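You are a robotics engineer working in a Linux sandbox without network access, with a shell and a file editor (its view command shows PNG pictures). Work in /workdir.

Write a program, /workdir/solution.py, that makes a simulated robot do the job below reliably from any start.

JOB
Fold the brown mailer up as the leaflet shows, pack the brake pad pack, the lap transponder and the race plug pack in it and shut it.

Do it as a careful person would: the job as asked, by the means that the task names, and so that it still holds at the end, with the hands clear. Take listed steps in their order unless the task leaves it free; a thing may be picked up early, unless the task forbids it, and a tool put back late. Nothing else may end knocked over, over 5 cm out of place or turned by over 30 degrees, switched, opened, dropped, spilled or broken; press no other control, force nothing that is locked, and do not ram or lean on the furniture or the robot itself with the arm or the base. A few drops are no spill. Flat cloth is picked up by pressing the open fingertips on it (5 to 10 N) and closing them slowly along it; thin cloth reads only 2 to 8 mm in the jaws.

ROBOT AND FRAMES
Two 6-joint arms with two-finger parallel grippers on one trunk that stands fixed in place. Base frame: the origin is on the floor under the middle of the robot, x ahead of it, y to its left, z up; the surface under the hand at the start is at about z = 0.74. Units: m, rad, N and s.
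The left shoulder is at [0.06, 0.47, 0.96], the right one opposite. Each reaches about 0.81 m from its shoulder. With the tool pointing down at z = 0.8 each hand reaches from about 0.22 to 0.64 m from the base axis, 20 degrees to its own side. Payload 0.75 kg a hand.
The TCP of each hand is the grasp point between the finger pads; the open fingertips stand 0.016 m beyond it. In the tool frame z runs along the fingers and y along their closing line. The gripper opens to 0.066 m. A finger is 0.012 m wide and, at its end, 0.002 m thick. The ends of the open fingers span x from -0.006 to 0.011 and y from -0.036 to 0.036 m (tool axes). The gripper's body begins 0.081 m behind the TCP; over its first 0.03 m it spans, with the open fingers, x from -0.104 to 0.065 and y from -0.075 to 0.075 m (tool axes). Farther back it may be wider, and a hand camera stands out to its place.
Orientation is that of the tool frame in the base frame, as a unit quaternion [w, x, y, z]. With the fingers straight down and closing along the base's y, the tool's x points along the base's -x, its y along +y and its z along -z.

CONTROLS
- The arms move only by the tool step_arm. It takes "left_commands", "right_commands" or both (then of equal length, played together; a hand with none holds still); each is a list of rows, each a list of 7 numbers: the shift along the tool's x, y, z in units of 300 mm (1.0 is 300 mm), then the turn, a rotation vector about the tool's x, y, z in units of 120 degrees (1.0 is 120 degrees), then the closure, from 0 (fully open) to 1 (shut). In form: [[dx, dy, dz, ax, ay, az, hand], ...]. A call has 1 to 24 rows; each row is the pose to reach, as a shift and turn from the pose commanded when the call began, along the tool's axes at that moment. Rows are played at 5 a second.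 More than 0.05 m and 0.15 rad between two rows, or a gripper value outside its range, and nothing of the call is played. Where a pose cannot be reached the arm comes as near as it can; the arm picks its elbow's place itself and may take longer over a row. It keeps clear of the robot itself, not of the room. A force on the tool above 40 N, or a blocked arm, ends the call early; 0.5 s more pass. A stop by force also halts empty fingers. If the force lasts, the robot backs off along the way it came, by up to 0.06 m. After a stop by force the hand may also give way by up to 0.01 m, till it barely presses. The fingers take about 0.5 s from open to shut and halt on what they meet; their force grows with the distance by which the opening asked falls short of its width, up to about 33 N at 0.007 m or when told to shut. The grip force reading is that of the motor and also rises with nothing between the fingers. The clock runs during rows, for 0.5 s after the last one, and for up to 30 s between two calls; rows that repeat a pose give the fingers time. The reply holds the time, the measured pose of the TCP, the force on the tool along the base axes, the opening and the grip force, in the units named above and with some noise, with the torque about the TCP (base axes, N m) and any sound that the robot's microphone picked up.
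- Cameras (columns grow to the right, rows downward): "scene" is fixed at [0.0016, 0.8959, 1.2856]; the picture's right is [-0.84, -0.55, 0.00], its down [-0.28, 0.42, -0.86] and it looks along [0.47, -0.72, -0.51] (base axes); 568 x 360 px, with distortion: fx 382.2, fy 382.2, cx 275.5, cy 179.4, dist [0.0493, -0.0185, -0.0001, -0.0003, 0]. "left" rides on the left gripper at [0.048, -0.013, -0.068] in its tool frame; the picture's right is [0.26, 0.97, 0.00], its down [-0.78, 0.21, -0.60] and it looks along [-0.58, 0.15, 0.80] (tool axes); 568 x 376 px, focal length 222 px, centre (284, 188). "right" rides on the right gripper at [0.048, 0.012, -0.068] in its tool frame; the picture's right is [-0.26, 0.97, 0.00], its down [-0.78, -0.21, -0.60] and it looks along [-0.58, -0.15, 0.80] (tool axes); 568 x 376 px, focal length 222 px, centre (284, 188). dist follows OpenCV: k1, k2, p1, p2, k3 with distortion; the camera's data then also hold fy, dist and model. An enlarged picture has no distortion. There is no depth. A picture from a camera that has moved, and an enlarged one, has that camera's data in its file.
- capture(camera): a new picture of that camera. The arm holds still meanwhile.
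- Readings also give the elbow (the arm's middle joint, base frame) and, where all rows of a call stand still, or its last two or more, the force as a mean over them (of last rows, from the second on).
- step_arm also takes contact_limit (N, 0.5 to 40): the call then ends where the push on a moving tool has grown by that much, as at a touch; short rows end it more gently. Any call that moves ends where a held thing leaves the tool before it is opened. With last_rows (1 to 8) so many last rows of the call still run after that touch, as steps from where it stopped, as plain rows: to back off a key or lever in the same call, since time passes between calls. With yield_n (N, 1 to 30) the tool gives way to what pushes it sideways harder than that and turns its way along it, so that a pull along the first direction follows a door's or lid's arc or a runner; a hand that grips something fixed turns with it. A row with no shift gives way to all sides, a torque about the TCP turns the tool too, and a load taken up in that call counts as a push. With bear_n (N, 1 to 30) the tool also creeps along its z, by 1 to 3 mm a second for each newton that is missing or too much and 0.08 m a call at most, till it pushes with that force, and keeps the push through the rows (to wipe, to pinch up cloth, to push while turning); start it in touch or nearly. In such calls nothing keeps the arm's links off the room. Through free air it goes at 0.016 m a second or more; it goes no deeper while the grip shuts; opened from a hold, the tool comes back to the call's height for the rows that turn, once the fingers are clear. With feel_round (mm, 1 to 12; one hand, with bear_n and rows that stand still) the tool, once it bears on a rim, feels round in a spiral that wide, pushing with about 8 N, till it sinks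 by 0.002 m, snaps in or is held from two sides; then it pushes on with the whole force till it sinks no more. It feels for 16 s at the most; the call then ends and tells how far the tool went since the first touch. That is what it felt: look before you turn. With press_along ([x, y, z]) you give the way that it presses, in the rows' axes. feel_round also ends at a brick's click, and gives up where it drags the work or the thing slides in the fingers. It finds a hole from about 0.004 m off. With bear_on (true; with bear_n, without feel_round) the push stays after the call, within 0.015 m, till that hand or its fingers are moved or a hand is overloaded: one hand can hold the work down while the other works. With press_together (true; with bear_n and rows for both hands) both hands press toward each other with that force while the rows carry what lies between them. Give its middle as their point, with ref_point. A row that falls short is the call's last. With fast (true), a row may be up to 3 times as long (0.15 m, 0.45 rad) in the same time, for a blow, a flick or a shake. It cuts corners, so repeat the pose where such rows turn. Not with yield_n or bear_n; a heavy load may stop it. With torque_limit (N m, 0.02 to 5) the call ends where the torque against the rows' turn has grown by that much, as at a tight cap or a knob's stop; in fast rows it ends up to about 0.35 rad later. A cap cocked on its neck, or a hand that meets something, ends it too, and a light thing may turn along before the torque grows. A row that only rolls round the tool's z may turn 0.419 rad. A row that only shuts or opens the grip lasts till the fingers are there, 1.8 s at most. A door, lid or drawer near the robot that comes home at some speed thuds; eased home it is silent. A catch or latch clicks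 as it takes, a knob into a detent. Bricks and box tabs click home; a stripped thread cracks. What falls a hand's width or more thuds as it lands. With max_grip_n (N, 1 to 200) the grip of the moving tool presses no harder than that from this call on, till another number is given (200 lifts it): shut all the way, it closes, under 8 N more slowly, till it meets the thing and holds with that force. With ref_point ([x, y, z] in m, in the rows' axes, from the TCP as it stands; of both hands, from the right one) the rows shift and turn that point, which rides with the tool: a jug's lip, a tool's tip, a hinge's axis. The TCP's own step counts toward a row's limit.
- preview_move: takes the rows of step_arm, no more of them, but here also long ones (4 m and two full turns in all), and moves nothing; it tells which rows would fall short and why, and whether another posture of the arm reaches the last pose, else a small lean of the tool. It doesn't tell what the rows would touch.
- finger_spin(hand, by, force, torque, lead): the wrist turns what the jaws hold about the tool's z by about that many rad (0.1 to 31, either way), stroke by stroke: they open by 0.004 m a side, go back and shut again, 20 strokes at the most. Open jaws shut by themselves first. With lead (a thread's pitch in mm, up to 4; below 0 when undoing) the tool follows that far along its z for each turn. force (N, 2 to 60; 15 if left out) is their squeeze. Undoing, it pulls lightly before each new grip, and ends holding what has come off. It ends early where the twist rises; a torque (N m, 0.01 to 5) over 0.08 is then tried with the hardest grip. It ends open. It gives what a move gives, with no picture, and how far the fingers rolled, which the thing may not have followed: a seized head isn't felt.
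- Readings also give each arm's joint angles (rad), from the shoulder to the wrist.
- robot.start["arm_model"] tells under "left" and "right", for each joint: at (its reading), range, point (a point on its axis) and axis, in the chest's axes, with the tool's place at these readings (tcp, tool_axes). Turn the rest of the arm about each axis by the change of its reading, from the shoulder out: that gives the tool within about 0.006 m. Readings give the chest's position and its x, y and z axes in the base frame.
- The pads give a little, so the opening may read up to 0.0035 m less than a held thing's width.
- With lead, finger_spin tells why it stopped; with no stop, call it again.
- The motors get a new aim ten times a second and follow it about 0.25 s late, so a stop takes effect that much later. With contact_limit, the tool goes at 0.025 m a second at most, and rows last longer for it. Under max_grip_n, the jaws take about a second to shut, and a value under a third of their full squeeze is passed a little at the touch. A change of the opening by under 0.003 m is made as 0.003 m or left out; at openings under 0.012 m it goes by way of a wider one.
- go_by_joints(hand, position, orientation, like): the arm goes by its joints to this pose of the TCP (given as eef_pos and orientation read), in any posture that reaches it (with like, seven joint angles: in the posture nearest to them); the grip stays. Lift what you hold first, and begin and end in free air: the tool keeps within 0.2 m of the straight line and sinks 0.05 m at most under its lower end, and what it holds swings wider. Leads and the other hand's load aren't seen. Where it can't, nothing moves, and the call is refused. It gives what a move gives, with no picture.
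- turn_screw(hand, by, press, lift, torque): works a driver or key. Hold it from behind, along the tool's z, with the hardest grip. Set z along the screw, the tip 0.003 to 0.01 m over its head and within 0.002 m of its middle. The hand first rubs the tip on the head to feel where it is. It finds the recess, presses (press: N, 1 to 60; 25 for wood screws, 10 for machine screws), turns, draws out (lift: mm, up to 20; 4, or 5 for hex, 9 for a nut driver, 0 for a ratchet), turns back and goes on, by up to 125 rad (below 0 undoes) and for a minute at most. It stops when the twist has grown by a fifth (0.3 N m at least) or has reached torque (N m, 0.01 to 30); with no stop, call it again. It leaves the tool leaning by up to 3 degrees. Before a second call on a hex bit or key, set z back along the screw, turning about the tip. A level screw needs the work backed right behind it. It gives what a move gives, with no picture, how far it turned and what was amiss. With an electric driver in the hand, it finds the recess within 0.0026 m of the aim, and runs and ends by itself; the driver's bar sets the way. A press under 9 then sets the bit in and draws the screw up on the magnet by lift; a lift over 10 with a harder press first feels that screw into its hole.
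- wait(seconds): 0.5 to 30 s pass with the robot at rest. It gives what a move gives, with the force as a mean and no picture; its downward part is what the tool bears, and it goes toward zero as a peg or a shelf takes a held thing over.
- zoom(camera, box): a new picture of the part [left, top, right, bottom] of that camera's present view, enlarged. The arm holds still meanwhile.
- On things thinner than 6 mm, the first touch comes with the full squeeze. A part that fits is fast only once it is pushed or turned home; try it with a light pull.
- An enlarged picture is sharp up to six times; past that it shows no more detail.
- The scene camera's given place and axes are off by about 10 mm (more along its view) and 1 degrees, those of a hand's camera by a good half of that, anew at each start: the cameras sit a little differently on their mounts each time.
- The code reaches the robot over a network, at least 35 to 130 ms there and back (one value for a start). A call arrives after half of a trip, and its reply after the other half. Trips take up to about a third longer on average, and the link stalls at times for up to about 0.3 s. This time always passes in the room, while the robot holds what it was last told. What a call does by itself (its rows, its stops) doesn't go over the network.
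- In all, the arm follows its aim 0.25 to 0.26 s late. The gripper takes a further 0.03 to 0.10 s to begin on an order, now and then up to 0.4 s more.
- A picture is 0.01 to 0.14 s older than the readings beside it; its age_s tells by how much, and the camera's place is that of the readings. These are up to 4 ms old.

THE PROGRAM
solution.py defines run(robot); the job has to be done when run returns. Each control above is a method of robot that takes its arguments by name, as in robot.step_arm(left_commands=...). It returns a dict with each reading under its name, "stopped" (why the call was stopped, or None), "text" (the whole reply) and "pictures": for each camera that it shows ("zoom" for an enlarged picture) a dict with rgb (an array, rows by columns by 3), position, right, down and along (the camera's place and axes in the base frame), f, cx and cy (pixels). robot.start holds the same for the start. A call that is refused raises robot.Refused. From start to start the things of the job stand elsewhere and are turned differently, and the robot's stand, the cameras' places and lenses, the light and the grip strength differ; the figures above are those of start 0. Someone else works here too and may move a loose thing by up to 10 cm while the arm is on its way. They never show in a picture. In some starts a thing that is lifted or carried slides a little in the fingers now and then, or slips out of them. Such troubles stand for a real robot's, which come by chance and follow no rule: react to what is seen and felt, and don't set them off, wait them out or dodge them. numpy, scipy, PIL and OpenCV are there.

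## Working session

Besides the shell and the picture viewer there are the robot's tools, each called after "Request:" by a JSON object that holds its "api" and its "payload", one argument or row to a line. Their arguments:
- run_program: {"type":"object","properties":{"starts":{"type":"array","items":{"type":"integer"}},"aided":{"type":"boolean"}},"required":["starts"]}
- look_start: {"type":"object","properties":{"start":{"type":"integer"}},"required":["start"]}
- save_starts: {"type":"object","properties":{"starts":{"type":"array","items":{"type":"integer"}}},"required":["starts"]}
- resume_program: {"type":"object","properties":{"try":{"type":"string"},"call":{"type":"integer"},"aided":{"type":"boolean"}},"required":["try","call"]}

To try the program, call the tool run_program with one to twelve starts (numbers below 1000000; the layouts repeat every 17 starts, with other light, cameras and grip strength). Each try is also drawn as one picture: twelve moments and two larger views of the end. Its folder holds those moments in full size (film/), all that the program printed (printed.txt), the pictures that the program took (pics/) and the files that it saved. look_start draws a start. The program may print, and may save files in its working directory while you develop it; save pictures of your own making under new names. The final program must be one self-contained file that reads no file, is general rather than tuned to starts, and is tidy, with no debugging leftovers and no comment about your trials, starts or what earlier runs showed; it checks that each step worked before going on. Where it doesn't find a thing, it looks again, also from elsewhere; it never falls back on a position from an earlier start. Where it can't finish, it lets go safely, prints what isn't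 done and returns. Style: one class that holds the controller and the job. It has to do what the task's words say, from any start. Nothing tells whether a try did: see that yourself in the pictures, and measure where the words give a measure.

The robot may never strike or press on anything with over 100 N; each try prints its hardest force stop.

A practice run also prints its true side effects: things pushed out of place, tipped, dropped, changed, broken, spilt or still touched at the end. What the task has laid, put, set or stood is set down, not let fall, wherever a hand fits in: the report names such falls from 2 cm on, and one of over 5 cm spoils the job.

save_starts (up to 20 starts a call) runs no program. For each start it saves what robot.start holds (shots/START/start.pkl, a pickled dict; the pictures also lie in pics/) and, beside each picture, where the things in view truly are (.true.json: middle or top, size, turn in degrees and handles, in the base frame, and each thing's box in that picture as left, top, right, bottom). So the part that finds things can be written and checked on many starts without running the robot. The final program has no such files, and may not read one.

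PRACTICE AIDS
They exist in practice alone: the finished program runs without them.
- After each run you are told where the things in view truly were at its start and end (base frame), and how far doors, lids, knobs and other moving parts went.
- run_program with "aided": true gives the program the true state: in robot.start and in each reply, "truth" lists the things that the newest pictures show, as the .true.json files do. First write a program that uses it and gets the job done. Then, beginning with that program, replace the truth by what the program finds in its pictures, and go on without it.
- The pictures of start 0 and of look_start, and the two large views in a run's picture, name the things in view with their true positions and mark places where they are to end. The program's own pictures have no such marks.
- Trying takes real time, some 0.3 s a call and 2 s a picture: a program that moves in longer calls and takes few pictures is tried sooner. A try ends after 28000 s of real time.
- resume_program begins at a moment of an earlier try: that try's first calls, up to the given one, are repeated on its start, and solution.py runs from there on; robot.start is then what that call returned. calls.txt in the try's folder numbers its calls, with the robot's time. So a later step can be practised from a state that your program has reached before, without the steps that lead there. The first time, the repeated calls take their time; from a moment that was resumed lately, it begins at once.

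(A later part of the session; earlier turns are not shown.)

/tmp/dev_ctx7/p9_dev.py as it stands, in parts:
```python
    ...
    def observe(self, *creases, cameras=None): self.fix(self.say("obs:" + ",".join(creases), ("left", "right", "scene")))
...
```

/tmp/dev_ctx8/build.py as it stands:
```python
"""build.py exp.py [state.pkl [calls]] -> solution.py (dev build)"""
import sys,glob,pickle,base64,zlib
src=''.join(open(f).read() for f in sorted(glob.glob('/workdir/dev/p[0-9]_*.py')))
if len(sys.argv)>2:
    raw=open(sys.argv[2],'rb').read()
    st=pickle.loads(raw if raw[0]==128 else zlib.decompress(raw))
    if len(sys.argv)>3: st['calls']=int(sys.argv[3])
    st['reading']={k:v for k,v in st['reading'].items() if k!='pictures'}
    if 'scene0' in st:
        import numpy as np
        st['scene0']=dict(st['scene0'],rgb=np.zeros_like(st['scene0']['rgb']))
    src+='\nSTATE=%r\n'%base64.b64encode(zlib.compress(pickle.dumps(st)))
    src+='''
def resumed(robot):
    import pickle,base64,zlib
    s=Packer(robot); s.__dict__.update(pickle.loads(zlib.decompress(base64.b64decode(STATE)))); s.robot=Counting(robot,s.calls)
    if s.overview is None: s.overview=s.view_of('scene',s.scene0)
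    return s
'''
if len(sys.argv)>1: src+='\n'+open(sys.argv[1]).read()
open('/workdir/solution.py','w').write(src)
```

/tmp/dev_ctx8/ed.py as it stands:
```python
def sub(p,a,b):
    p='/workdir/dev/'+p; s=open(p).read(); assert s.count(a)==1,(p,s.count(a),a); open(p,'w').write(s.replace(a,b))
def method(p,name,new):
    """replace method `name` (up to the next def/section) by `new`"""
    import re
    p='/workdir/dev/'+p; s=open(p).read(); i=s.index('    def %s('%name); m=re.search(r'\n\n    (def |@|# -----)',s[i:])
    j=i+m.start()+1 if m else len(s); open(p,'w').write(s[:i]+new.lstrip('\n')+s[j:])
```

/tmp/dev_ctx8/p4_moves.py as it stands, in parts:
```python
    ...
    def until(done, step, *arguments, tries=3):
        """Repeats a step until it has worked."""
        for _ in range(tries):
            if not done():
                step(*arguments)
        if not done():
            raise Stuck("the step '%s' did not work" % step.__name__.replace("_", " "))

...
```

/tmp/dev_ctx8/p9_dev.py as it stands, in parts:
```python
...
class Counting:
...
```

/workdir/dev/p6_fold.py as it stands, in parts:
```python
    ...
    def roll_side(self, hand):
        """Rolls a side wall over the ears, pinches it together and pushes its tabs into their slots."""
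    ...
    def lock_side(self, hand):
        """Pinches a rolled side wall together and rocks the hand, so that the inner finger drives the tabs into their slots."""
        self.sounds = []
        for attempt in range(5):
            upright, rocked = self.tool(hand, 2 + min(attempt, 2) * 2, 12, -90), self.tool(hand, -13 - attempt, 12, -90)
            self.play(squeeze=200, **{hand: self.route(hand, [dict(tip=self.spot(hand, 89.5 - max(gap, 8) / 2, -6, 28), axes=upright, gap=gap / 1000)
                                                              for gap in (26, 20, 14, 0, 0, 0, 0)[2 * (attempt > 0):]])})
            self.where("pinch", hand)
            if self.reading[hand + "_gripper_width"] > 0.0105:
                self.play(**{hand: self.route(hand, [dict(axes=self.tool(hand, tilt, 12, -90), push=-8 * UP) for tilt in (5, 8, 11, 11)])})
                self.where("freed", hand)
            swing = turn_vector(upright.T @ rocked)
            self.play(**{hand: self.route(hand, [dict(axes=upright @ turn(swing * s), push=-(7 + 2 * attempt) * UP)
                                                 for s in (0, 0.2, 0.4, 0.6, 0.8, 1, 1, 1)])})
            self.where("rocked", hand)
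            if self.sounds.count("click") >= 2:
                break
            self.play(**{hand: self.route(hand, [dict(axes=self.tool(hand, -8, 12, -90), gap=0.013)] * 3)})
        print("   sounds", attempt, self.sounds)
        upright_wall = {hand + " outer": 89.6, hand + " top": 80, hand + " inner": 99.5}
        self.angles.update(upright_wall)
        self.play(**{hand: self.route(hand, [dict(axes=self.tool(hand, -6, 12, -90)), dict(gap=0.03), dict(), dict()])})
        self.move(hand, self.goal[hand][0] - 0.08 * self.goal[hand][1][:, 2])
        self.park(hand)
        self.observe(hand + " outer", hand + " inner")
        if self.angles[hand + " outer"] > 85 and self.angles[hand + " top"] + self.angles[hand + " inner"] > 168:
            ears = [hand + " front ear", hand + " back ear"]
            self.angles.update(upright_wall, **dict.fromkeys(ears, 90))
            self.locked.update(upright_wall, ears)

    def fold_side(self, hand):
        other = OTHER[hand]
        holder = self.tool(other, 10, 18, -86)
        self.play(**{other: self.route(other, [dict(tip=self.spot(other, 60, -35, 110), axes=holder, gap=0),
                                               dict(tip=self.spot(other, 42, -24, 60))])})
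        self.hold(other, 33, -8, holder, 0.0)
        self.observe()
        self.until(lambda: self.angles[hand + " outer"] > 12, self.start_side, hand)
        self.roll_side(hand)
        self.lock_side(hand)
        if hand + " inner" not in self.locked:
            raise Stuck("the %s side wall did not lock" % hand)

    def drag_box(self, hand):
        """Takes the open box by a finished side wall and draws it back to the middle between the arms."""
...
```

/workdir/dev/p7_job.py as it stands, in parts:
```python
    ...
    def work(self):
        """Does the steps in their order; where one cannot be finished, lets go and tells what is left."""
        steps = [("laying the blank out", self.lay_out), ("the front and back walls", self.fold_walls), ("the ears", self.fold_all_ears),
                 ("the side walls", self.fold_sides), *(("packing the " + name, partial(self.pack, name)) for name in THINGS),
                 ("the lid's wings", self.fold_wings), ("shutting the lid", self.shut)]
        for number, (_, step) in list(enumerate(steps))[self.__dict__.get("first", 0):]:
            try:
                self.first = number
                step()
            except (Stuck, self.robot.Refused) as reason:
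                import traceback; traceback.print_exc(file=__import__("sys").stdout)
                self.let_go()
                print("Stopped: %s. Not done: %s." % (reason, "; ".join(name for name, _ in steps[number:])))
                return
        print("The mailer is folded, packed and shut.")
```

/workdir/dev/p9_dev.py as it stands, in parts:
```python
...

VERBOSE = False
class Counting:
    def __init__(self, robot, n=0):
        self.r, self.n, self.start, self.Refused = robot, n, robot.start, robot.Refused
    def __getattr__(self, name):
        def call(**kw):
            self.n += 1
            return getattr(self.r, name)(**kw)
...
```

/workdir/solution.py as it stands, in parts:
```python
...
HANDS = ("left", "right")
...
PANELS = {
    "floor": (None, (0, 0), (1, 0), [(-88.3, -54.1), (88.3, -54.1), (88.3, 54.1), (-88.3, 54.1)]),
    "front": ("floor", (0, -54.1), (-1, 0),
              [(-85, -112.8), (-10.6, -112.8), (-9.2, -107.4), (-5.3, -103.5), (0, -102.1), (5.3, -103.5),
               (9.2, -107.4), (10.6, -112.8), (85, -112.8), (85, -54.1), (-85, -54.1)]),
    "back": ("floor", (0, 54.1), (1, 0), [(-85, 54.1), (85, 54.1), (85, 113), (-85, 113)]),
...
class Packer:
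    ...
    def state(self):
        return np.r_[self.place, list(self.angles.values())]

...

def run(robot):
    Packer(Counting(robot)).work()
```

Request:
{"api": "run_program", "payload": {
  "starts": [0,1,3,4],
  "aided": true
}}

```text
start 0: the program ran to its end; ended at 670 s after 372 calls; force stops 0; side effects: none; picture: runs/057_start0/film.png
truly, at the start (base frame, m): brown mailer middle [0.483, 0.195, 0.741], turned 33.0 degrees; brake pad pack middle [0.308, 0.513, 0.748], turned 66.0 degrees; brown mailer inside top [0.481, 0.198, 0.743], turned 33.0 degrees; lap transponder middle [0.477, -0.118, 0.749], turned -170.0 degrees; race plug pack middle [0.519, -0.264, 0.751], turned 111.0 degrees; brown mailer lid middle [0.393, 0.334, 0.741], turned to -0.0 degrees (shut 90.0, open 0.0); brown mailer back wall middle [0.438, 0.265, 0.741], turned to -0.0 degrees (shut 90.0, open 0.0); brown mailer left lid wing middle [0.31, 0.281, 0.741], turned to 0.0 degrees (shut 90.0, open 0.0); brown mailer tuck flap middle [0.351, 0.4, 0.741], turned to -0.0 degrees (shut 90.0, open 0.0); brown mailer left back ear middle [0.347, 0.205, 0.741], turned to 0.0 degrees (shut 90.0, open 0.0); brown mailer right lid wing middle [0.476, 0.388, 0.741], turned to 0.0 degrees (shut 90.0, open 0.0); brown mailer right back ear middle [0.53, 0.323, 0.741], turned to 0.0 degrees (shut 90.0, open 0.0); brown mailer left front ear middle [0.436, 0.067, 0.741], turned to -0.0 degrees (shut 90.0, open 0.0); brown mailer left inner wall middle [0.329, 0.096, 0.741], turned to 0.0 degrees (shut 90.0, open 0.0); brown mailer left outer wall middle [0.384, 0.131, 0.741], turned to -0.0 degrees (shut 90.0, open 0.0); brown mailer left wall top middle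 [0.356, 0.113, 0.741], turned to 0.0 degrees (shut 90.0, open 0.0)
truly, at the end (base frame, m): brown mailer middle [0.387, -0.005, 0.741], turned -89.0 degrees; brake pad pack middle [0.308, 0.513, 0.748], turned 66.0 degrees; brown mailer inside top [0.391, -0.005, 0.743], turned -89.0 degrees; lap transponder middle [0.431, -0.322, 0.749], turned 149.0 degrees; race plug pack middle [0.548, -0.283, 0.751], turned 112.0 degrees; brown mailer right lid wing middle [0.439, -0.103, 0.853], turned to 0.1 degrees (shut 90.0, open 0.0); brown mailer left lid wing middle [0.437, 0.094, 0.853], turned to 0.1 degrees (shut 90.0, open 0.0); brown mailer tuck flap middle [0.432, -0.004, 0.931], turned to 0.1 degrees (shut 90.0, open 0.0); brown mailer right wall top middle [0.388, -0.09, 0.801], turned to 80.4 degrees (shut 90.0, open 0.0); brown mailer left wall top middle [0.387, 0.081, 0.801], turned to 82.0 degrees (shut 90.0, open 0.0); brown mailer right outer wall middle [0.388, -0.093, 0.771], turned to 89.6 degrees (shut 90.0, open 0.0); brown mailer left outer wall middle [0.386, 0.084, 0.771], turned to 89.6 degrees (shut 90.0, open 0.0); brown mailer right inner wall middle [0.388, -0.086, 0.773], turned to 98.8 degrees (shut 90.0, open 0.0); brown mailer left inner wall middle [0.387, 0.077, 0.772], turned to 97.3 degrees (shut 90.0, open 0.0); brown mailer lid middle [0.438, -0.004, 0.853], turned to 5.3 degrees (shut 90.0, open 0.0); brown mailer right back ear middle [0.419, -0.089, 0.77], turned to 89.5 degrees (shut 90.0, open 0.0)
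truly, parts that move: brown mailer lid turns from 90 (shut) to 0 (open) degrees: -0 at the start, -0 to 14.8 on the way, 5.3 at the end; brown mailer back wall turns from 90 (shut) to 0 (open) degrees: -0 at the start, -0 to 148.7 on the way, 89 at the end; brown mailer left lid wing turns from 90 (shut) to 0 (open) degrees: 0 at the start, 0 to 12.2 on the way, 0.1 at the end; brown mailer tuck flap turns from 90 (shut) to 0 (open) degrees: -0 at the start, -0 to 0.1 on the way, 0.1 at the end; brown mailer left back ear turns from 90 (shut) to 0 (open) degrees: 0 at the start, -29 to 159.3 on the way, 89.5 at the end; brown mailer right lid wing turns from 90 (shut) to 0 (open) degrees: 0 at the start, 0 to 0.1 on the way, 0.1 at the end; brown mailer right back ear turns from 90 (shut) to 0 (open) degrees: 0 at the start, -29 to 160.3 on the way, 89.5 at the end; brown mailer left front ear turns from 90 (shut) to 0 (open) degrees: -0 at the start, -30.4 to 159.3 on the way, 89.5 at the end
l [-33.  -2.   3.]/[-0.   2.  -1.4] r [123.  -5. 111.]/[ 0.7  0.9 -0.7]
[obs t=527 #303] q0.93 moved [ 0.  0. -0.] RO=21 RI=9 | l [-33.  -2.   3.]/[ 0.   2.  -1.5] r [211.  -6.  43.]/[-0.3 -0.1 -0.8]
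[over t=541 #306] l [-33.  -2.   3.]/[ 0.1  2.  -1.4] r [50. -6. 69.]/[ 0.5  0.1 -1.3]
[obs t=548 #312] q0.88 moved [ 0. -1. -0.]  | r [51. -6. 68.]/[ 0.8  0.  -2. ]
[eased t=559 #315] r [75. -6. 25.]/[ 0.4 -0.2 -3.1]
   pinch #316 r [82.2 -6.4 29.6]/[-3.3 -0.4  1.6] g17.5 F[-9.  6. -3.]
   freed #317 r [87.8 -6.8 26.7]/[ 2.3 -0.8 -1.3] g12.5 F[-4.  4.  4.]
   rocked #318 r [82.9 -6.8 29.5]/[-2.6 -0.8  1.5] g10.6 F[11. -6.  8.] heard
   sounds 0 ['click', 'click']
[obs t=572 #324] q0.97 moved [ 1.  4. -1.] RFE=95(90) RO=89 RT=77(80) RI=100 | 
[obs t=581 #329] q0.94 moved [ 0. -1.  0.]  | r [33. -2.  2.]/[ 1.6  1.2 -2.9]
[raised t=600 #335] l [-159.  -12.   47.]/[ 3.9 -4.2 -4.3] r [31. -2.  2.]/[ 0.2  1.1 -3. ]
[obs t=604 #341] q0.94 moved [-0.  2.  0.] LT=1(6) LI=20(15) | l [-191.   -8.   45.]/[-0.8 -0.1  0.5] r [31. -2.  2.]/[ 0.2  1.  -2.9]
   end height 23.0
[under t=608 #342] l [-176.   -6.   25.]/[ 3.2 -0.3 -0. ] r [32. -2.  2.]/[ 0.2  1.  -2.9]
[48 t=614 #344] l [-121.   -5.  112.]/[1.1 0.6 0.1] r [32. -2.  2.]/[ 0.2  1.1 -2.9]
[obs t=618 #349] q0.95 moved [ 0. -0.  0.] LO=20 LI=17 | l [-213.   -7.   44.]/[-1.  -0.6  0.3] r [32. -2.  2.]/[ 0.2  1.1 -2.9]
[over t=631 #352] l [-49.  -6.  70.]/[ 1.3  0.4 -0.5] r [32. -2.  2.]/[ 0.2  1.1 -3. ]
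[obs t=638 #358] q0.87 moved [ 0. -0. -0.] LT=66(56) LI=25(34) | l [-49.  -6.  69.]/[ 0.7  0.1 -1.2]
[eased t=649 #361] l [-75.  -6.  27.]/[ 0.1  0.1 -1.4]
   pinch #362 l [-82.3  -6.3  30.1]/[ 3.2 -0.3  2.1] g16.7 F[11.  7. -3.]
   freed #363 l [-86.8  -6.2  27.8]/[-1.3 -0.2 -0.2] g11.8 F[6. 4. 4.]
   rocked #364 l [-81.   -6.9  30.5]/[ 4.5 -0.9  2.5] g11.0 F[-12.  -7.  10.] heard
   sounds 0 ['click', 'click']
[obs t=662 #370] q0.98 moved [ 2. -3.  1.] LFE=95(90) LO=88 LT=76(82) LI=46(97) | 
Traceback (most recent call last):
  File "solution.py", line 1947, in work
    step()
    ~~~~^^
  File "solution.py", line 1919, in fold_sides
    self.fold_side(hand)
    ~~~~~~~~~~~~~~^^^^^^
  File "solution.py", line 1768, in fold_side
    raise Stuck("the %s side wall did not lock" % hand)
<run_path>.Stuck: the left side wall did not lock
Stopped: the left side wall did not lock. Not done: the side walls; packing the brake pad pack; packing the lap transponder; packing the race plug pack; the lid's wings; shutting the lid.

start 1: the program ran to its end; ended at 641 s after 336 calls; force stops 0; side effects: none; picture: runs/057_start1/film.png
truly, at the start (base frame, m): brown mailer middle [0.445, -0.125, 0.741], turned -134.0 degrees; brake pad pack middle [0.475, 0.142, 0.748], turned 172.0 degrees; brown mailer inside top [0.447, -0.127, 0.743], turned -134.0 degrees; lap transponder middle [0.487, -0.464, 0.749], turned -38.0 degrees; race plug pack middle [0.364, -0.411, 0.751], turned 45.0 degrees; brown mailer front wall middle [0.384, -0.067, 0.741], turned to 0.0 degrees (shut 90.0, open 0.0); brown mailer left front ear middle [0.46, 0.011, 0.741], turned to -0.0 degrees (shut 90.0, open 0.0); brown mailer right front ear middle [0.31, -0.147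, 0.741], turned to -0.0 degrees (shut 90.0, open 0.0); brown mailer left outer wall middle [0.526, -0.039, 0.741], turned to -0.0 degrees (shut 90.0, open 0.0); brown mailer left wall top middle [0.549, -0.015, 0.741], turned to 0.0 degrees (shut 90.0, open 0.0); brown mailer right inner wall middle [0.318, -0.257, 0.741], turned to 0.0 degrees (shut 90.0, open 0.0); brown mailer right back ear middle [0.429, -0.26, 0.741], turned to 0.0 degrees (shut 90.0, open 0.0); brown mailer right lid wing middle [0.497, -0.311, 0.741], turned to 0.0 degrees (shut 90.0, open 0.0); brown mailer left inner wall middle [0.571, 0.008, 0.741], turned to 0.0 degrees (shut 90.0, open 0.0); brown mailer right wall top middle [0.34, -0.234, 0.741], turned to 0.0 degrees (shut 90.0, open 0.0); brown mailer right outer wall middle [0.363, -0.21, 0.741], turned to -0.0 degrees (shut 90.0, open 0.0)
truly, at the end (base frame, m): brown mailer middle [0.385, 0.002, 0.741], turned -89.0 degrees; brake pad pack middle [0.508, 0.286, 0.748], turned 172.0 degrees; brown mailer inside top [0.389, 0.002, 0.743], turned -89.0 degrees; lap transponder middle [0.487, -0.464, 0.749], turned -38.0 degrees; race plug pack middle [0.364, -0.411, 0.751], turned 45.0 degrees; brown mailer left lid wing middle [0.436, 0.101, 0.853], turned to 1.0 degrees (shut 90.0, open 0.0); brown mailer right lid wing middle [0.439, -0.096, 0.853], turned to 0.2 degrees (shut 90.0, open 0.0); brown mailer tuck flap middle [0.436, 0.003, 0.931], turned to -0.0 degrees (shut 90.0, open 0.0); brown mailer left wall top middle [0.383, 0.087, 0.801], turned to 80.9 degrees (shut 90.0, open 0.0); brown mailer right wall top middle [0.386, -0.083, 0.801], turned to 80.6 degrees (shut 90.0, open 0.0); brown mailer left outer wall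 middle [0.383, 0.091, 0.771], turned to 89.6 degrees (shut 90.0, open 0.0); brown mailer left inner wall middle [0.384, 0.083, 0.773], turned to 98.3 degrees (shut 90.0, open 0.0); brown mailer right front ear middle [0.355, -0.083, 0.77], turned to 89.5 degrees (shut 90.0, open 0.0); brown mailer right outer wall middle [0.386, -0.086, 0.771], turned to 89.6 degrees (shut 90.0, open 0.0); brown mailer right inner wall middle [0.386, -0.079, 0.773], turned to 98.6 degrees (shut 90.0, open 0.0); brown mailer lid middle [0.438, 0.003, 0.853], turned to 2.8 degrees (shut 90.0, open 0.0)
truly, parts that move: brown mailer front wall turns from 90 (shut) to 0 (open) degrees: 0 at the start, 0 to 148.5 on the way, 89 at the end; brown mailer left front ear turns from 90 (shut) to 0 (open) degrees: -0 at the start, -34.7 to 158.7 on the way, 89.5 at the end; brown mailer right front ear turns from 90 (shut) to 0 (open) degrees: -0 at the start, -34.7 to 160.3 on the way, 89.5 at the end; brown mailer left outer wall turns from 90 (shut) to 0 (open) degrees: -0 at the start, -0 to 90.4 on the way, 89.6 at the end; brown mailer left wall top turns from 90 (shut) to 0 (open) degrees: 0 at the start, -0.4 to 98.3 on the way, 80.9 at the end; brown mailer right inner wall turns from 90 (shut) to 0 (open) degrees: 0 at the start, 0 to 109.2 on the way, 98.6 at the end; brown mailer right back ear turns from 90 (shut) to 0 (open) degrees: 0 at the start, -27.8 to 159.9 on the way, 89.5 at the end; brown mailer right lid wing turns from 90 (shut) to 0 (open) degrees: 0 at the start, 0 to 0.3 on the way, 0.2 at the end
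  -3.   4.]/[ 1.1  1.  -1.1] r [176.  -8.  25.]/[-3.5 -2.4  0. ]
[48 t=489 #262] l [-32.  -3.   4.]/[ 1.1  1.  -1.1] r [121.  -5. 112.]/[-0.8  0.8  0.4]
[obs t=493 #267] q0.97 moved [ 0. -0. -0.] RO=22 RI=12 | l [-31.  -3.   4.]/[ 1.2  1.1 -1.1] r [211.  -5.  44.]/[-0.4  1.4 -0.2]
[over t=507 #270] l [-32.  -3.   3.]/[ 1.1  1.1 -1.2] r [49. -5. 69.]/[-1.3  0.7 -1.8]
[obs t=514 #276] q0.95 moved [ 0. -0. -0.] RT=65(60) RI=26(32) | r [49. -6. 67.]/[-0.9  0.4 -2.9]
[eased t=526 #279] r [75. -7. 26.]/[-0.2 -0.5 -1.9]
   pinch #280 r [81.8 -5.  29.7]/[-3.7  1.   1.7] g14.1 F[-10.   6.  -4.]
   freed #281 r [87.3 -5.3 27.5]/[ 1.8  0.7 -0.5] g8.3 F[-5.  4.  3.]
   rocked #282 r [81.  -7.6 28.8]/[-4.5 -1.6  0.8] g11.2 F[10. -6.  8.] heard
   sounds 0 ['click', 'click']
[obs t=540 #288] q0.95 moved [ 1.  5. -2.] RFE=98(90) RO=89 RI=98 | 
[obs t=550 #293] q0.93 moved [1. 0. 0.]  | r [30. -1.  3.]/[-1.5  2.  -1.5]
[raised t=569 #300] l [-158.  -13.   49.]/[ 2.8 -3.2 -3.9] r [30. -2.  3.]/[-2.   2.  -1.5]
[obs t=574 #306] q0.92 moved [-0.  0.  0.] front=88 LT=1(10) LI=19(10) | l [-188.  -10.   43.]/[-0.2 -0.4 -2.1] r [30. -2.  3.]/[-2.   2.  -1.5]
   end height 22.0
[under t=578 #307] l [-177.   -7.   27.]/[ 3.  -1.4  1.2] r [30. -2.  3.]/[-2.1  2.  -1.4]
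[48 t=585 #309] l [-122.   -5.  112.]/[ 0.4  0.9 -0. ] r [30. -2.  3.]/[-2.   2.1 -1.4]
[obs t=588 #314] q0.95 moved [0. 0. 0.] LO=20 LT=2(10) LI=17(10) | l [-213.   -6.   42.]/[-1.1  0.  -1.3] r [30. -2.  3.]/[-2.   2.1 -1.4]
[over t=602 #317] l [-49.  -6.  70.]/[ 1.3 -0.5 -0.3] r [30. -2.  3.]/[-2.   2.  -1.4]
[obs t=609 #323] q0.86 moved [-0. -1. -0.]  | l [-49.  -7.  69.]/[ 0.8 -0.7 -1.4]
[eased t=621 #326] l [-75.  -7.  25.]/[-0.5 -1.  -2.5]
   pinch #327 l [-84.6  -5.7  26.9]/[ 0.9  0.3 -1.1] g8.4 F[ 9.  7. -4.]
   rocked #328 l [-82.   -7.1  29.9]/[ 3.5 -1.1  1.9] g10.8 F[-10.  -5.   9.] heard
   sounds 0 ['click', 'click']
[obs t=633 #334] q0.96 moved [ 3. -3.  2.] LO=89 LI=44(98) | 
Traceback (most recent call last):
  File "solution.py", line 1947, in work
    step()
    ~~~~^^
  File "solution.py", line 1919, in fold_sides
    self.fold_side(hand)
    ~~~~~~~~~~~~~~^^^^^^
  File "solution.py", line 1768, in fold_side
    raise Stuck("the %s side wall did not lock" % hand)
<run_path>.Stuck: the left side wall did not lock
Stopped: the left side wall did not lock. Not done: the side walls; packing the brake pad pack; packing the lap transponder; packing the race plug pack; the lid's wings; shutting the lid.

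start 3: the program ran to its end; ended at 598 s after 330 calls; force stops 0; side effects: none; picture: runs/057_start3/film.png
truly, at the start (base frame, m): brown mailer middle [0.341, -0.123, 0.741], turned -81.0 degrees; brake pad pack middle [0.424, 0.207, 0.748], turned -102.0 degrees; brown mailer inside top [0.345, -0.122, 0.743], turned -81.0 degrees; lap transponder middle [0.396, -0.424, 0.749], turned -158.0 degrees; race plug pack middle [0.521, -0.366, 0.751], turned 149.0 degrees; brown mailer left outer wall middle [0.323, -0.006, 0.741], turned to -0.0 degrees (shut 90.0, open 0.0); brown mailer left wall top middle [0.318, 0.026, 0.741], turned to 0.0 degrees (shut 90.0, open 0.0); brown mailer left front ear middle [0.243, -0.028, 0.741], turned to -0.0 degrees (shut 90.0, open 0.0); brown mailer left inner wall middle [0.313, 0.058, 0.741], turned to 0.0 degrees (shut 90.0, open 0.0); brown mailer left back ear middle [0.405, -0.003, 0.741], turned to 0.0 degrees (shut 90.0, open 0.0); brown mailer front wall middle [0.259, -0.135, 0.741], turned to 0.0 degrees (shut 90.0, open 0.0); brown mailer back wall middle [0.423, -0.11, 0.741], turned to -0.0 degrees (shut 90.0, open 0.0); brown mailer right inner wall middle [0.368, -0.304, 0.741], turned to 0.0 degrees (shut 90.0, open 0.0); brown mailer left lid wing middle [0.49, 0.0, 0.741], turned to 0.0 degrees (shut 90.0, open 0.0); brown mailer right wall top middle [0.364, -0.272, 0.741], turned to 0.0 degrees (shut 90.0, open 0.0); brown mailer right outer wall middle [0.359, -0.24, 0.741], turned to -0.0 degrees (shut 90.0, open 0.0)
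truly, at the end (base frame, m): brown mailer middle [0.382, -0.004, 0.741], turned -89.0 degrees; brake pad pack middle [0.436, 0.318, 0.748], turned -102.0 degrees; brown mailer inside top [0.386, -0.004, 0.743], turned -89.0 degrees; lap transponder middle [0.396, -0.424, 0.749], turned -158.0 degrees; race plug pack middle [0.521, -0.366, 0.751], turned 149.0 degrees; brown mailer left lid wing middle [0.433, 0.095, 0.853], turned to 0.3 degrees (shut 90.0, open 0.0); brown mailer right lid wing middle [0.437, -0.102, 0.853], turned to 0.2 degrees (shut 90.0, open 0.0); brown mailer tuck flap middle [0.433, -0.003, 0.931], turned to 0.0 degrees (shut 90.0, open 0.0); brown mailer right wall top middle [0.384, -0.089, 0.801], turned to 81.1 degrees (shut 90.0, open 0.0); brown mailer left wall top middle [0.381, 0.081, 0.801], turned to 82.8 degrees (shut 90.0, open 0.0); brown mailer right outer wall middle [0.384, -0.093, 0.771], turned to 89.6 degrees (shut 90.0, open 0.0); brown mailer left outer wall middle [0.38, 0.084, 0.771], turned to 89.6 degrees (shut 90.0, open 0.0); brown mailer right inner wall middle [0.384, -0.086, 0.773], turned to 98.1 degrees (shut 90.0, open 0.0); brown mailer left inner wall middle [0.381, 0.077, 0.772], turned to 96.4 degrees (shut 90.0, open 0.0); brown mailer lid middle [0.435, -0.003, 0.853], turned to 2.1 degrees (shut 90.0, open 0.0); brown mailer right back ear middle [0.415, -0.089, 0.77], turned to 89.5 degrees (shut 90.0, open 0.0)
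truly, parts that move: brown mailer left outer wall turns from 90 (shut) to 0 (open) degrees: -0 at the start, -0 to 90.4 on the way, 89.6 at the end; brown mailer left wall top turns from 90 (shut) to 0 (open) degrees: 0 at the start, -0.4 to 98.2 on the way, 82.8 at the end; brown mailer left front ear turns from 90 (shut) to 0 (open) degrees: -0 at the start, -34.8 to 160.5 on the way, 89.5 at the end; brown mailer left inner wall turns from 90 (shut) to 0 (open) degrees: 0 at the start, 0 to 100.7 on the way, 96.4 at the end; brown mailer left back ear turns from 90 (shut) to 0 (open) degrees: 0 at the start, -29.9 to 161.1 on the way, 89.5 at the end; brown mailer front wall turns from 90 (shut) to 0 (open) degrees: 0 at the start, 0 to 148.6 on the way, 89.1 at the end; brown mailer back wall turns from 90 (shut) to 0 (open) degrees: -0 at the start, -0 to 148.9 on the way, 89.5 at the end; brown mailer right inner wall turns from 90 (shut) to 0 (open) degrees: 0 at the start, 0 to 101.1 on the way, 98.1 at the end
3.]/[-0.6  0.2  1.3]
[obs t=452 #258] q0.95 moved [ 0. -0. -0.] RO=22 RI=11 | l [-31.  -4.   3.]/[ 1.5  0.8 -1.4] r [213.  -8.  43.]/[ 1.  -1.6 -1. ]
[over t=466 #261] l [-31.  -4.   3.]/[ 1.6  0.9 -1.5] r [52. -5. 70.]/[ 2.   0.9 -0.6]
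[obs t=472 #267] q0.89 moved [ 0. -1. -0.] RO=86 RT=67 | r [53. -6. 68.]/[ 2.8 -0.1 -1.9]
[eased t=484 #270] r [74. -7. 26.]/[-0.7 -0.6 -2.1]
   pinch #271 r [82.2 -6.9 29.2]/[-3.3 -0.9  1.2] g16.7 F[-10.   7.   0.]
   freed #272 r [86.7 -7.3 28.1]/[ 1.2 -1.3  0.1] g12.3 F[-2.  1.  3.]
   rocked #273 r [82.  -7.4 30.8]/[-3.5 -1.4  2.8] g10.9 F[10. -5. 10.] heard
   sounds 0 ['click', 'click']
[obs t=498 #279] q0.96 moved [-0.  2. -1.] RFE=97(90) RBE=96(90) RO=89 RT=75(81) RI=101(98) | 
[obs t=507 #284] q0.94 moved [ 1.  0. -0.]  | r [31. -4.  3.]/[ 0.  -1.  -1.3]
[raised t=528 #293] l [-169.   -9.   48.]/[ 0.4 -2.4 -4. ] r [28. -5.  4.]/[-3.4 -1.3 -1.1]
[obs t=532 #299] q0.88 moved [-1.  4.  0.] LT=2(9) LI=9(1) | l [-197.   -6.   45.]/[-0.1  0.3 -0.2] r [28. -6.  3.]/[-3.3 -1.5 -1.2]
   end height 12.2
[under t=536 #300] l [-177.   -9.   25.]/[ 3.1 -2.5 -0.4] r [32. -5.  3.]/[-3.3 -1.5 -1.2]
[48 t=542 #302] l [-120.   -6.  115.]/[1.6 0.1 3. ] r [32. -5.  3.]/[-3.4 -1.5 -1.3]
[obs t=546 #307] q0.97 moved [1. 0. 0.] LFE=89(94) LO=23 LT=1(10) LI=10(1) | l [-212.   -6.   43.]/[-0.6 -0.4 -0.8] r [32. -5.  3.]/[-3.4 -1.5 -1.2]
[over t=559 #310] l [-52.  -7.  67.]/[-2.4 -0.6 -3. ] r [32. -5.  3.]/[-3.5 -1.3 -1.3]
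[obs t=566 #316] q0.84 moved [-1. -1. -0.] LFE=88(94) LO=85 LT=69(84) LI=27(10) | l [-52.  -7.  67.]/[-2.3 -1.2 -3.8]
[eased t=577 #319] l [-76.  -6.  27.]/[-0.7 -0.2 -0.9]
   pinch #320 l [-81.9  -7.   30.7]/[ 3.6 -1.   2.7] g16.9 F[11.  6. -3.]
   freed #321 l [-87.4  -7.2  28.1]/[-1.9 -1.2  0.1] g12.5 F[5. 3. 5.]
   rocked #322 l [-81.6  -7.6  30.1]/[ 3.9 -1.6  2.1] g10.9 F[-9. -6.  9.] heard
   sounds 0 ['click', 'click']
[obs t=591 #328] q0.95 moved [ 0. -2.  1.] LO=88 LT=76(83) LI=51(96) | 
Traceback (most recent call last):
  File "solution.py", line 1947, in work
    step()
    ~~~~^^
  File "solution.py", line 1919, in fold_sides
    self.fold_side(hand)
    ~~~~~~~~~~~~~~^^^^^^
  File "solution.py", line 1768, in fold_side
    raise Stuck("the %s side wall did not lock" % hand)
<run_path>.Stuck: the left side wall did not lock
Stopped: the left side wall did not lock. Not done: the side walls; packing the brake pad pack; packing the lap transponder; packing the race plug pack; the lid's wings; shutting the lid.

start 4: the program ran to its end; ended at 560 s after 301 calls; force stops 0; side effects: none; picture: runs/057_start4/film.png
truly, at the start (base frame, m): brown mailer middle [0.316, 0.035, 0.741], turned -87.0 degrees; brake pad pack middle [0.317, 0.391, 0.748], turned -108.0 degrees; brown mailer inside top [0.32, 0.035, 0.743], turned -87.0 degrees; lap transponder middle [0.344, -0.242, 0.749], turned 98.0 degrees; race plug pack middle [0.48, -0.172, 0.751], turned 52.0 degrees; brown mailer right inner wall middle [0.325, -0.148, 0.741], turned to 0.0 degrees (shut 90.0, open 0.0); brown mailer right wall top middle [0.323, -0.116, 0.741], turned to 0.0 degrees (shut 90.0, open 0.0); brown mailer right outer wall middle [0.322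, -0.083, 0.741], turned to -0.0 degrees (shut 90.0, open 0.0); brown mailer left back ear middle [0.393, 0.147, 0.741], turned to 0.0 degrees (shut 90.0, open 0.0); brown mailer left wall top middle [0.309, 0.185, 0.741], turned to 0.0 degrees (shut 90.0, open 0.0); brown mailer left outer wall middle [0.311, 0.152, 0.741], turned to -0.0 degrees (shut 90.0, open 0.0); brown mailer left inner wall middle [0.308, 0.218, 0.741], turned to 0.0 degrees (shut 90.0, open 0.0); brown mailer right front ear middle [0.239, -0.078, 0.741], turned to -0.0 degrees (shut 90.0, open 0.0); brown mailer right back ear middle [0.403, -0.07, 0.741], turned to 0.0 degrees (shut 90.0, open 0.0); brown mailer left lid wing middle [0.477, 0.141, 0.741], turned to 0.0 degrees (shut 90.0, open 0.0); brown mailer back wall middle [0.4, 0.038, 0.741], turned to -0.0 degrees (shut 90.0, open 0.0)
truly, at the end (base frame, m): brown mailer middle [0.38, 0.006, 0.741], turned -90.0 degrees; brake pad pack middle [0.317, 0.391, 0.748], turned -108.0 degrees; brown mailer inside top [0.384, 0.006, 0.743], turned -90.0 degrees; lap transponder middle [0.351, -0.32, 0.749], turned 98.0 degrees; race plug pack middle [0.51, -0.279, 0.751], turned 52.0 degrees; brown mailer right lid wing middle [0.436, -0.093, 0.853], turned to 0.2 degrees (shut 90.0, open 0.0); brown mailer left lid wing middle [0.436, 0.104, 0.853], turned to 1.2 degrees (shut 90.0, open 0.0); brown mailer tuck flap middle [0.437, 0.005, 0.931], turned to 0.2 degrees (shut 90.0, open 0.0); brown mailer right wall top middle [0.379, -0.08, 0.801], turned to 80.5 degrees (shut 90.0, open 0.0); brown mailer right outer wall middle [0.379, -0.083, 0.771], turned to 89.6 degrees (shut 90.0, open 0.0); brown mailer left front ear middle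 [0.349, 0.09, 0.771], turned to 92.3 degrees (shut 90.0, open 0.0); brown mailer right inner wall middle [0.379, -0.076, 0.773], turned to 98.7 degrees (shut 90.0, open 0.0); brown mailer left inner wall middle [0.381, 0.189, 0.743], turned to 0.3 degrees (shut 90.0, open 0.0); brown mailer right back ear middle [0.411, -0.08, 0.771], turned to 89.5 degrees (shut 90.0, open 0.0); brown mailer left wall top middle [0.38, 0.157, 0.742], turned to -0.3 degrees (shut 90.0, open 0.0); brown mailer lid middle [0.437, 0.005, 0.853], turned to 2.3 degrees (shut 90.0, open 0.0)
truly, parts that move: brown mailer right inner wall turns from 90 (shut) to 0 (open) degrees: 0 at the start, 0 to 106.7 on the way, 98.7 at the end; brown mailer right wall top turns from 90 (shut) to 0 (open) degrees: 0 at the start, -0.4 to 98.6 on the way, 80.5 at the end; brown mailer right outer wall turns from 90 (shut) to 0 (open) degrees: -0 at the start, -0 to 90.5 on the way, 89.6 at the end; brown mailer left back ear turns from 90 (shut) to 0 (open) degrees: 0 at the start, -28.5 to 160.6 on the way, 94.8 at the end; brown mailer left wall top turns from 90 (shut) to 0 (open) degrees: 0 at the start, -0.4 to 0 on the way, -0.3 at the end; brown mailer left outer wall turns from 90 (shut) to 0 (open) degrees: -0 at the start, -0 to 3.4 on the way, 0.7 at the end; brown mailer left inner wall turns from 90 (shut) to 0 (open) degrees: 0 at the start, 0 to 0.5 on the way, 0.3 at the end; brown mailer right front ear turns from 90 (shut) to 0 (open) degrees: -0 at the start, -35.7 to 161.8 on the way, 89.5 at the end
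]
[obs t=365 #210] q0.98 moved [ 0.  0. -0.] back=87 | l [-157.    4.    6.]/[1.7 4.1 0.2]
[obs t=374 #217] q0.99 moved [2. 2. 0.]  | r [155.   1.   5.]/[-2.5  0.9 -0. ]
[left front ear over t=394 #221] l [-51. -34.  17.]/[ 4.1 -0.4  2.8] r [157.  -1.   5.]/[-2.4  1.  -0.2]
[obs t=401 #227] q0.99 moved [ 0.  0. -0.] front=80 LFE=93 | l [-197.  -46.  164.]/[-1.8 -0.6 -5.7] r [157.  -1.   5.]/[-2.6  1.1 -0.2]
[left back ear over t=424 #232] l [-53.  40.  18.]/[0.8 3.4 3.3] r [157.  -1.   5.]/[-2.6  1.1 -0.1]
[obs t=432 #238] q0.98 moved [ 0. -0.  0.] back=77 LBE=95 | l [-197.  -45.  165.]/[-1.8 -0.  -4.9] r [157.  -1.   5.]/[-2.7  1.2 -0.1]
[obs t=444 #245] q0.99 moved [ 0.  0. -0.] front=88 | r [157.  -1.   5.]/[-2.7  1.2 -0.2]
[obs t=457 #252] q0.98 moved [ 0.  0. -0.] back=87 | r [157.  -1.   5.]/[-2.8  1.2 -0.1]
[obs t=469 #259] q0.92 moved [-0. -0.  0.]  | l [-31.  -2.   4.]/[-0.   1.2 -0.6]
[raised t=488 #265] l [-31.  -2.   4.]/[ 0.3  1.2 -0.6] r [165.  -8.  47.]/[ 3.6 -0.1 -3.3]
[obs t=493 #271] q0.93 moved [ 0. -1. -0.] RI=13 | l [-31.  -1.   4.]/[ 0.6  1.3 -0.9] r [188.  -9.  42.]/[-0.7 -0.5 -1.5]
   end height 14.0
[under t=498 #272] l [-32.  -2.   4.]/[ 0.6  1.3 -0.9] r [176.  -8.  26.]/[-3.8 -2.   0.3]
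[48 t=504 #274] l [-32.  -2.   4.]/[ 0.7  1.3 -0.9] r [121.  -6. 111.]/[-0.8  0.1 -0.9]
[obs t=507 #279] q0.92 moved [ 0. -0.  0.] RO=22 RI=11 | l [-32.  -1.   4.]/[ 0.8  1.4 -0.9] r [212.  -8.  43.]/[ 0.1 -1.6 -0.2]
[over t=521 #282] l [-32.  -2.   4.]/[ 0.9  1.5 -0.9] r [49. -7. 69.]/[-0.7 -1.2 -1.4]
[obs t=528 #288] q0.88 moved [ 0.  0. -0.] RT=66(62) RI=26(31) | r [50. -7. 68.]/[-0.3 -1.4 -2.1]
[eased t=540 #291] r [76. -6. 24.]/[ 0.6  0.  -3.9]
   pinch #292 r [85.4 -6.1 26.9]/[-0.1 -0.1 -1.1] g8.3 F[-10.   7.  -5.]
   rocked #293 r [81.9 -7.1 29.2]/[-3.6 -1.1  1.2] g11.3 F[10. -7.  9.] heard
   sounds 0 ['click', 'click']
[obs t=552 #299] q0.97 moved [ 4.  2. -1.] RFE=96(90) RBE=98(90) RO=88 RT=76(80) RI=56(99) | 
Traceback (most recent call last):
  File "solution.py", line 1947, in work
    step()
    ~~~~^^
  File "solution.py", line 1919, in fold_sides
    self.fold_side(hand)
    ~~~~~~~~~~~~~~^^^^^^
  File "solution.py", line 1768, in fold_side
    raise Stuck("the %s side wall did not lock" % hand)
<run_path>.Stuck: the right side wall did not lock
Stopped: the right side wall did not lock. Not done: the side walls; packing the brake pad pack; packing the lap transponder; packing the race plug pack; the lid's wings; shutting the lid.
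```

```bash
cd /workdir; dev/keep.sh 057; cat > /tmp/e1.py <<'EOF'
exec(open('/workdir/dev/ed.py').read())
sub('p6_fold.py','''        self.observe(hand + " outer", hand + " inner")
        if self.angles[hand + " outer"] > 85 and self.angles[hand + " top"] + self.angles[hand + " inner"] > 168:
''','''        self.observe(hand + " outer")
        if self.angles[hand + " outer"] > 85 and self.sounds.count("click") >= 2:
''')
sub('p6_fold.py','''        self.sounds = []
        for attempt''','''        for attempt''')
sub('p6_fold.py','''        self.roll_side(hand)
''','''        self.sounds = []
        self.roll_side(hand)
''')
sub('p9_dev.py','''VERBOSE = False
''','''VERBOSE = False
_print = print
def print(*a, **k):
    if __name__ == "__main__" and not globals().get("LOG"): return _print(*a, **k)
    with open("log.txt", "a") as f: _print(*a, **{**k, "file": f})
    if a and str(a[0]).startswith(("Stopped", "The mailer", "TROUBLE", "SLIPPED", "AGAIN")): _print(*[str(x)[:230] for x in a])
''')
sub('p7_job.py','''traceback.print_exc(file=__import__("sys").stdout)''','''print(traceback.format_exc())''')
sub('p4_moves.py','''        for _ in range(tries):
            if not done():
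''','''        for _ in range(tries):
            if not done():
                if _: print("AGAIN", step.__name__, *[a for a in arguments if isinstance(a, str)])
''')
open('/workdir/dev/build.py','w').write('''"""build.py exp.py [state.pkl ...] -> solution.py (dev build)"""
import sys,glob,base64
src=''.join(open(f).read() for f in sorted(glob.glob('/workdir/dev/p[0-9]_*.py')))
if len(sys.argv)>2:
    src+='\\nSTATES=%r\\n'%[base64.b64encode(open(f,'rb').read()) for f in sys.argv[2:]]
    src+=\'\'\'
def resumed(robot):
    import pickle,base64,zlib
    S=[pickle.loads(zlib.decompress(base64.b64decode(x))) for x in STATES]
    st=min(S,key=lambda d:sum(np.abs(np.subtract(d['reading'][k],robot.start[k])).sum() for k in ('left_joint angles','right_joint angles'))+abs(d['reading']['time']-robot.start.get('time',0))/100) if len(S)>1 else S[0]
    s=Packer.__new__(Packer); s.__dict__.update(st); s.robot=Counting(robot,s.calls)
    return s
\'\'\'
if len(sys.argv)>1: src+='\\n'+open(sys.argv[1]).read()
open('/workdir/solution.py','w').write(src)
''')
open('/workdir/dev/g6.py','w').write('''def run(robot):
    s=resumed(robot); print(list(robot.start))
    for h in HANDS: s.angles.update({h+" outer":89.6,h+" top":80,h+" inner":99.5,h+" front ear":90,h+" back ear":90})
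    s.locked={n for n in PANELS if n.endswith(('ear','outer','top','inner'))}
    s.drag_box('left'); s.first=4; s.work()
''')
EOF
python3 /tmp/e1.py; python3 dev/build.py dev/g6.py runs/057_start0/s370.pkl runs/057_start1/s334.pkl runs/057_start3/s328.pkl; tail -5 runs/057_start0/calls.txt; cut -c1-150 runs/057_start0/printed.txt | head -62 | sed 's/ | .*//'
```

```text
368 662.1 s capture
369 662.1 s capture
370 662.2 s zoom
371 667.2 s step_arm
372 669.7 s step_arm
survey 0.84 232/0.29 0/inf 142/0.15 0/inf 142/0.10 33/0.09 114/0.14 199/0.11 173/0.15 186/0.10 295/0.11 54/0.13 49/0.15
   locate brake pad pack 0.96 [0.305 0.514 1.159]
   locate lap transponder 0.83 [ 0.478 -0.115  0.225]
   locate race plug pack 0.92 [ 0.522 -0.264  1.99 ]
pick race plug pack right 0.69 [-0.002  0.    -0.022]
   lifted #26 r [-220.4 -406.2   30.5]/[-0.6 -0.1 -2. ] g23.2 F[ 2. -1. -7.]
aside race plug pack [ 0.55  -0.28   1.968]
   locate race plug pack 0.86 [ 0.55  -0.284  1.973]
pick lap transponder right 0.8 [-0.001 -0.002 -0.048]
   lifted #39 r [-176.4 -259.9   24.9]/[-0.9  0.7 -3.6] g41.4 F[11.  2. -8.]
aside lap transponder [ 0.43  -0.32  -0.522]
   locate lap transponder 0.91 [ 0.429 -0.321  2.607]
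slid 19 73 [0.0087 0.0099 0.0691]
slid 43 58 [0.0272 0.0009 0.2012]
slid 23 23 [0.051  0.0001 0.3242]
slid 14 14 [ 0.0325 -0.0017  0.1796]
slid 9 9 [0.01   0.0011 0.0599]
slid 5 5 [ 0.0036 -0.0002  0.023 ]
slid 3 3 [0.0017 0.0003 0.0134]
survey 0.95 205/0.20 214/0.18 217/0.12 194/0.44 189/0.31 187/0.38 213/0.19 205/0.16 222/0.16 215/0.29 156/0.19 133/0.25 273/0.08 54/0.12 49/0.50
place [0.0019 0.0004 0.0122] {'brake': array([0.305, 0.514, 1.159]), 'lap t': array([ 0.429, -0.321,  2.607]), 'race ': array([ 0.55 , -0.284,  1.973]
[ready t=154 #117] l [-151.   -5.  139.]/[0. 0. 0.] r [149. -10. 138.]/[0. 0. 0.]
[obs t=161 #122] q1.00 moved [ 1. -1.  0.] back=-0
[raised t=177 #128] l [ 4. 93.  5.]/[ 1.5  1.5 -0.5] r [  0. -32. 106.]/[-0.6 -0.6 -4.4]
[obs t=180 #133] q0.99 moved [ 1. -2.  0.] back=16
[under t=186 #136] l [-26.  19.  31.]/[3.8 2.4 6.6] r [ 21. -70.  48.]/[-1.2  0.   0.6]
[obs t=189 #140] q0.95 moved [3. 1. 1.] front=44
[72 t=198 #142] l [-28.  14.   6.]/[ 1.7 -0.5 -0.3] r [ 18. -43.  56.]/[-4.2 -4.7 -0.2]
[obs t=203 #148] q0.96 moved [ 2. -1. -0.] front=37
[front over t=220 #151] l [-30.  41.   5.]/[ 0.4  3.7 -0.5] r [28. -5. 32.]/[2.4 2.4 1.7]
[obs t=226 #157] q0.98 moved [3. 0. 1.] front=86 back=16 LFE=-14 RFE=-14
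[obs t=238 #164] q0.99 moved [ 0. -1.  0.] back=15
[72 t=253 #167] l [-110.   55.  126.]/[-2.4  1.4 -4.3] r [ -4. -13.   2.]/[ 1.4  0.4 -2.7]
[obs t=264 #175] q0.92 moved [ 0.  1. -0.] back=33
[back over t=286 #179] l [ 4. -3. 39.]/[ 13.9 -13.1   8.9] r [191.  17.   5.]/[ 1.1  1.3 -0.8]
[obs t=297 #187] q0.96 moved [-0.  1.  0.] front=83 back=85 lid=10 LBE=-6(-13) RBE=-3
[obs t=307 #193] q0.99 moved [ 4. -1.  1.] LBE=-13 RBE=-11
slid 5 5 [ 0.0036 -0.001   0.0217]
[obs t=312 #198] q0.98 moved [1. 0. 0.] 
[right front ear over t=331 #202] l [-157.   -0.    5.]/[ 0.5  0.6 -0.3] r [ 54. -38.  17.]/[-1.  -2.5  0.7]
[obs t=338 #208] q0.98 moved [ 0. -0. -0.] front=78 RFE=93
[right back ear over t=360 #213] l [-157.   -0.    5.]/[ 0.9  0.7 -0.4] r [55. 38. 16.]/[1.  2.2 1.2]
[obs t=368 #219] q0.98 moved [ 0. -0. -0.] back=77 RBE=94
[obs t=380 #226] q0.99 moved [-0. -0.  0.] front=87
[obs t=391 #233] q0.99 moved [ 0.  0. -0.] back=85
[obs t=400 #240] q0.99 moved [ 0. -0.  0.] 
[left front ear over t=419 #244] l [-53. -36.  15.]/[ 1.7 -2.1  0.9] r [157.  -0.   5.]/[-0.4  0.6 -0.8]
[obs t=426 #250] q0.99 moved [ 0. -0. -0.] front=80 LFE=95
[left back ear over t=448 #255] l [-55.  39.  16.]/[-1.1  2.6  1.2] r [157.  -0.   5.]/[-0.6  0.6 -0.8]
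[obs t=456 #261] q0.99 moved [0. 0. 0.] back=78 LBE=95
[obs t=467 #268] q0.99 moved [0. 0. 0.] front=87
[obs t=479 #275] q0.99 moved [0. 0. 0.] back=86
[obs t=491 #282] q0.93 moved [ 1. -0. -0.] 
[raised t=510 #289] l [-32.  -2.   3.]/[-0.1  1.9 -1.3] r [167. -10.  45.]/[ 4.4 -1.4 -5.2]
[obs t=514 #295] q0.94 moved [-0. -2. -0.] RI=12
   end height 12.1
[under t=518 #296] l [-33.  -2.   3.]/[-0.1  1.8 -1.3] r [177.  -8.  27.]/[-2.6 -2.   1.4]
[48 t=524 #298] l [-33.  -2.   3.]/[-0.   2.  -1.4] r [123.  -5. 111.]/[ 0.7  0.9 -0.7]
[obs t=527 #303] q0.93 moved [ 0.  0. -0.] RO=21 RI=9
[over t=541 #306] l [-33.  -2.   3.]/[ 0.1  2.  -1.4] r [50. -6. 69.]/[ 0.5  0.1 -1.3]
[obs t=548 #312] q0.88 moved [ 0. -1. -0.] 
[eased t=559 #315] r [75. -6. 25.]/[ 0.4 -0.2 -3.1]
```

```bash
cd /workdir; for s in 1 3 4; do echo "== $s"; grep -E "^(slid|pick|aside|place|   end h|TROUBLE)" runs/057_start$s/printed.txt | cut -c1-70; grep -E "ERR" runs/057_start$s/printed.txt | sed 's/ | .*//' | head -5; done; grep -h "^slid" data/049_*/printed.txt
```

```text
== 1
pick brake pad pack left 0.85 [ 0.     0.    -0.023]
aside brake pad pack [0.51  0.28  2.997]
slid 33 33 [ 0.0197 -0.0112 -0.1278]
slid 7 7 [ 0.0045 -0.0013 -0.032 ]
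slid 4 4 [ 0.0018 -0.0007 -0.0158]
place [ 0.0025 -0.0009 -0.0154] {'brake': array([ 0.51 ,  0.282, -0.18
slid 4 4 [ 0.0018 -0.0013  0.0092]
   end height 11.1
   end height 22.0
== 3
pick brake pad pack left 0.95 [-0.001 -0.     0.011]
aside brake pad pack [0.43  0.32  1.362]
slid 21 21 [-0.0027 -0.0111  0.0338]
slid 4 4 [-0.0008 -0.0038  0.0183]
place [-0.0001 -0.0036  0.0187] {'brake': array([0.432, 0.32 , 1.386])
slid 5 5 [-0.0002 -0.0037  0.0194]
   end height 11.1
   end height 12.2
== 4
pick lap transponder right 0.85 [-0.001 -0.001 -0.052]
aside lap transponder [ 0.35  -0.32   1.708]
pick race plug pack right 0.38 [-0.007 -0.013  0.019]
pick race plug pack right 0.8 [-0.001 -0.     0.003]
aside race plug pack [ 0.51  -0.28   0.913]
slid 9 9 [-0.0084  0.0019  0.0181]
slid 4 4 [-0.0026  0.0015  0.0059]
place [-0.0134  0.0236  0.0058] {'brake': array([0.321, 0.388, 1.251])
slid 7 7 [-0.002   0.0019  0.0096]
   end height 14.0
slid 33 33 [-0.0061 -0.008  -0.1169]
slid 6 6 [-0.0008 -0.0007 -0.0271]
slid 15 15 [-0.0161  0.009   0.1814]
slid 8 8 [-0.0221  0.002   0.1465]
slid 8 8 [-0.0241 -0.001   0.1291]
slid 8 8 [-0.0241 -0.002   0.1291]
slid 8 8 [-0.0221 -0.003   0.1465]
slid 8 8 [-0.0221 -0.002   0.1291]
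slid 7 7 [-0.0241 -0.001   0.1116]
slid 7 7 [-0.0211 -0.002   0.0942]
slid 7 7 [-0.0181 -0.002   0.0942]
slid 6 6 [-0.0151 -0.001   0.0767]
slid 43 43 [ 0.0236 -0.0414  0.3189]
slid 14 14 [ 0.0072 -0.0102  0.1114]
slid 6 6 [ 0.0072 -0.004   0.0509]
slid 4 4 [ 0.0014 -0.0021  0.0226]
slid 4 4 [0.002  0.0005 0.0228]
slid 25 25 [ 0.0001 -0.0197  0.0195]
slid 5 5 [-0.0003 -0.0044  0.0103]
slid 4 4 [ 0.0017 -0.001   0.012 ]
slid 28 28 [-0.0049 -0.0143 -0.0324]
slid 5 5 [-0.0008 -0.002  -0.0033]
slid 5 5 [ 0.0009 -0.005   0.0487]
slid 4 4 [-0.0011 -0.003   0.0312]
```

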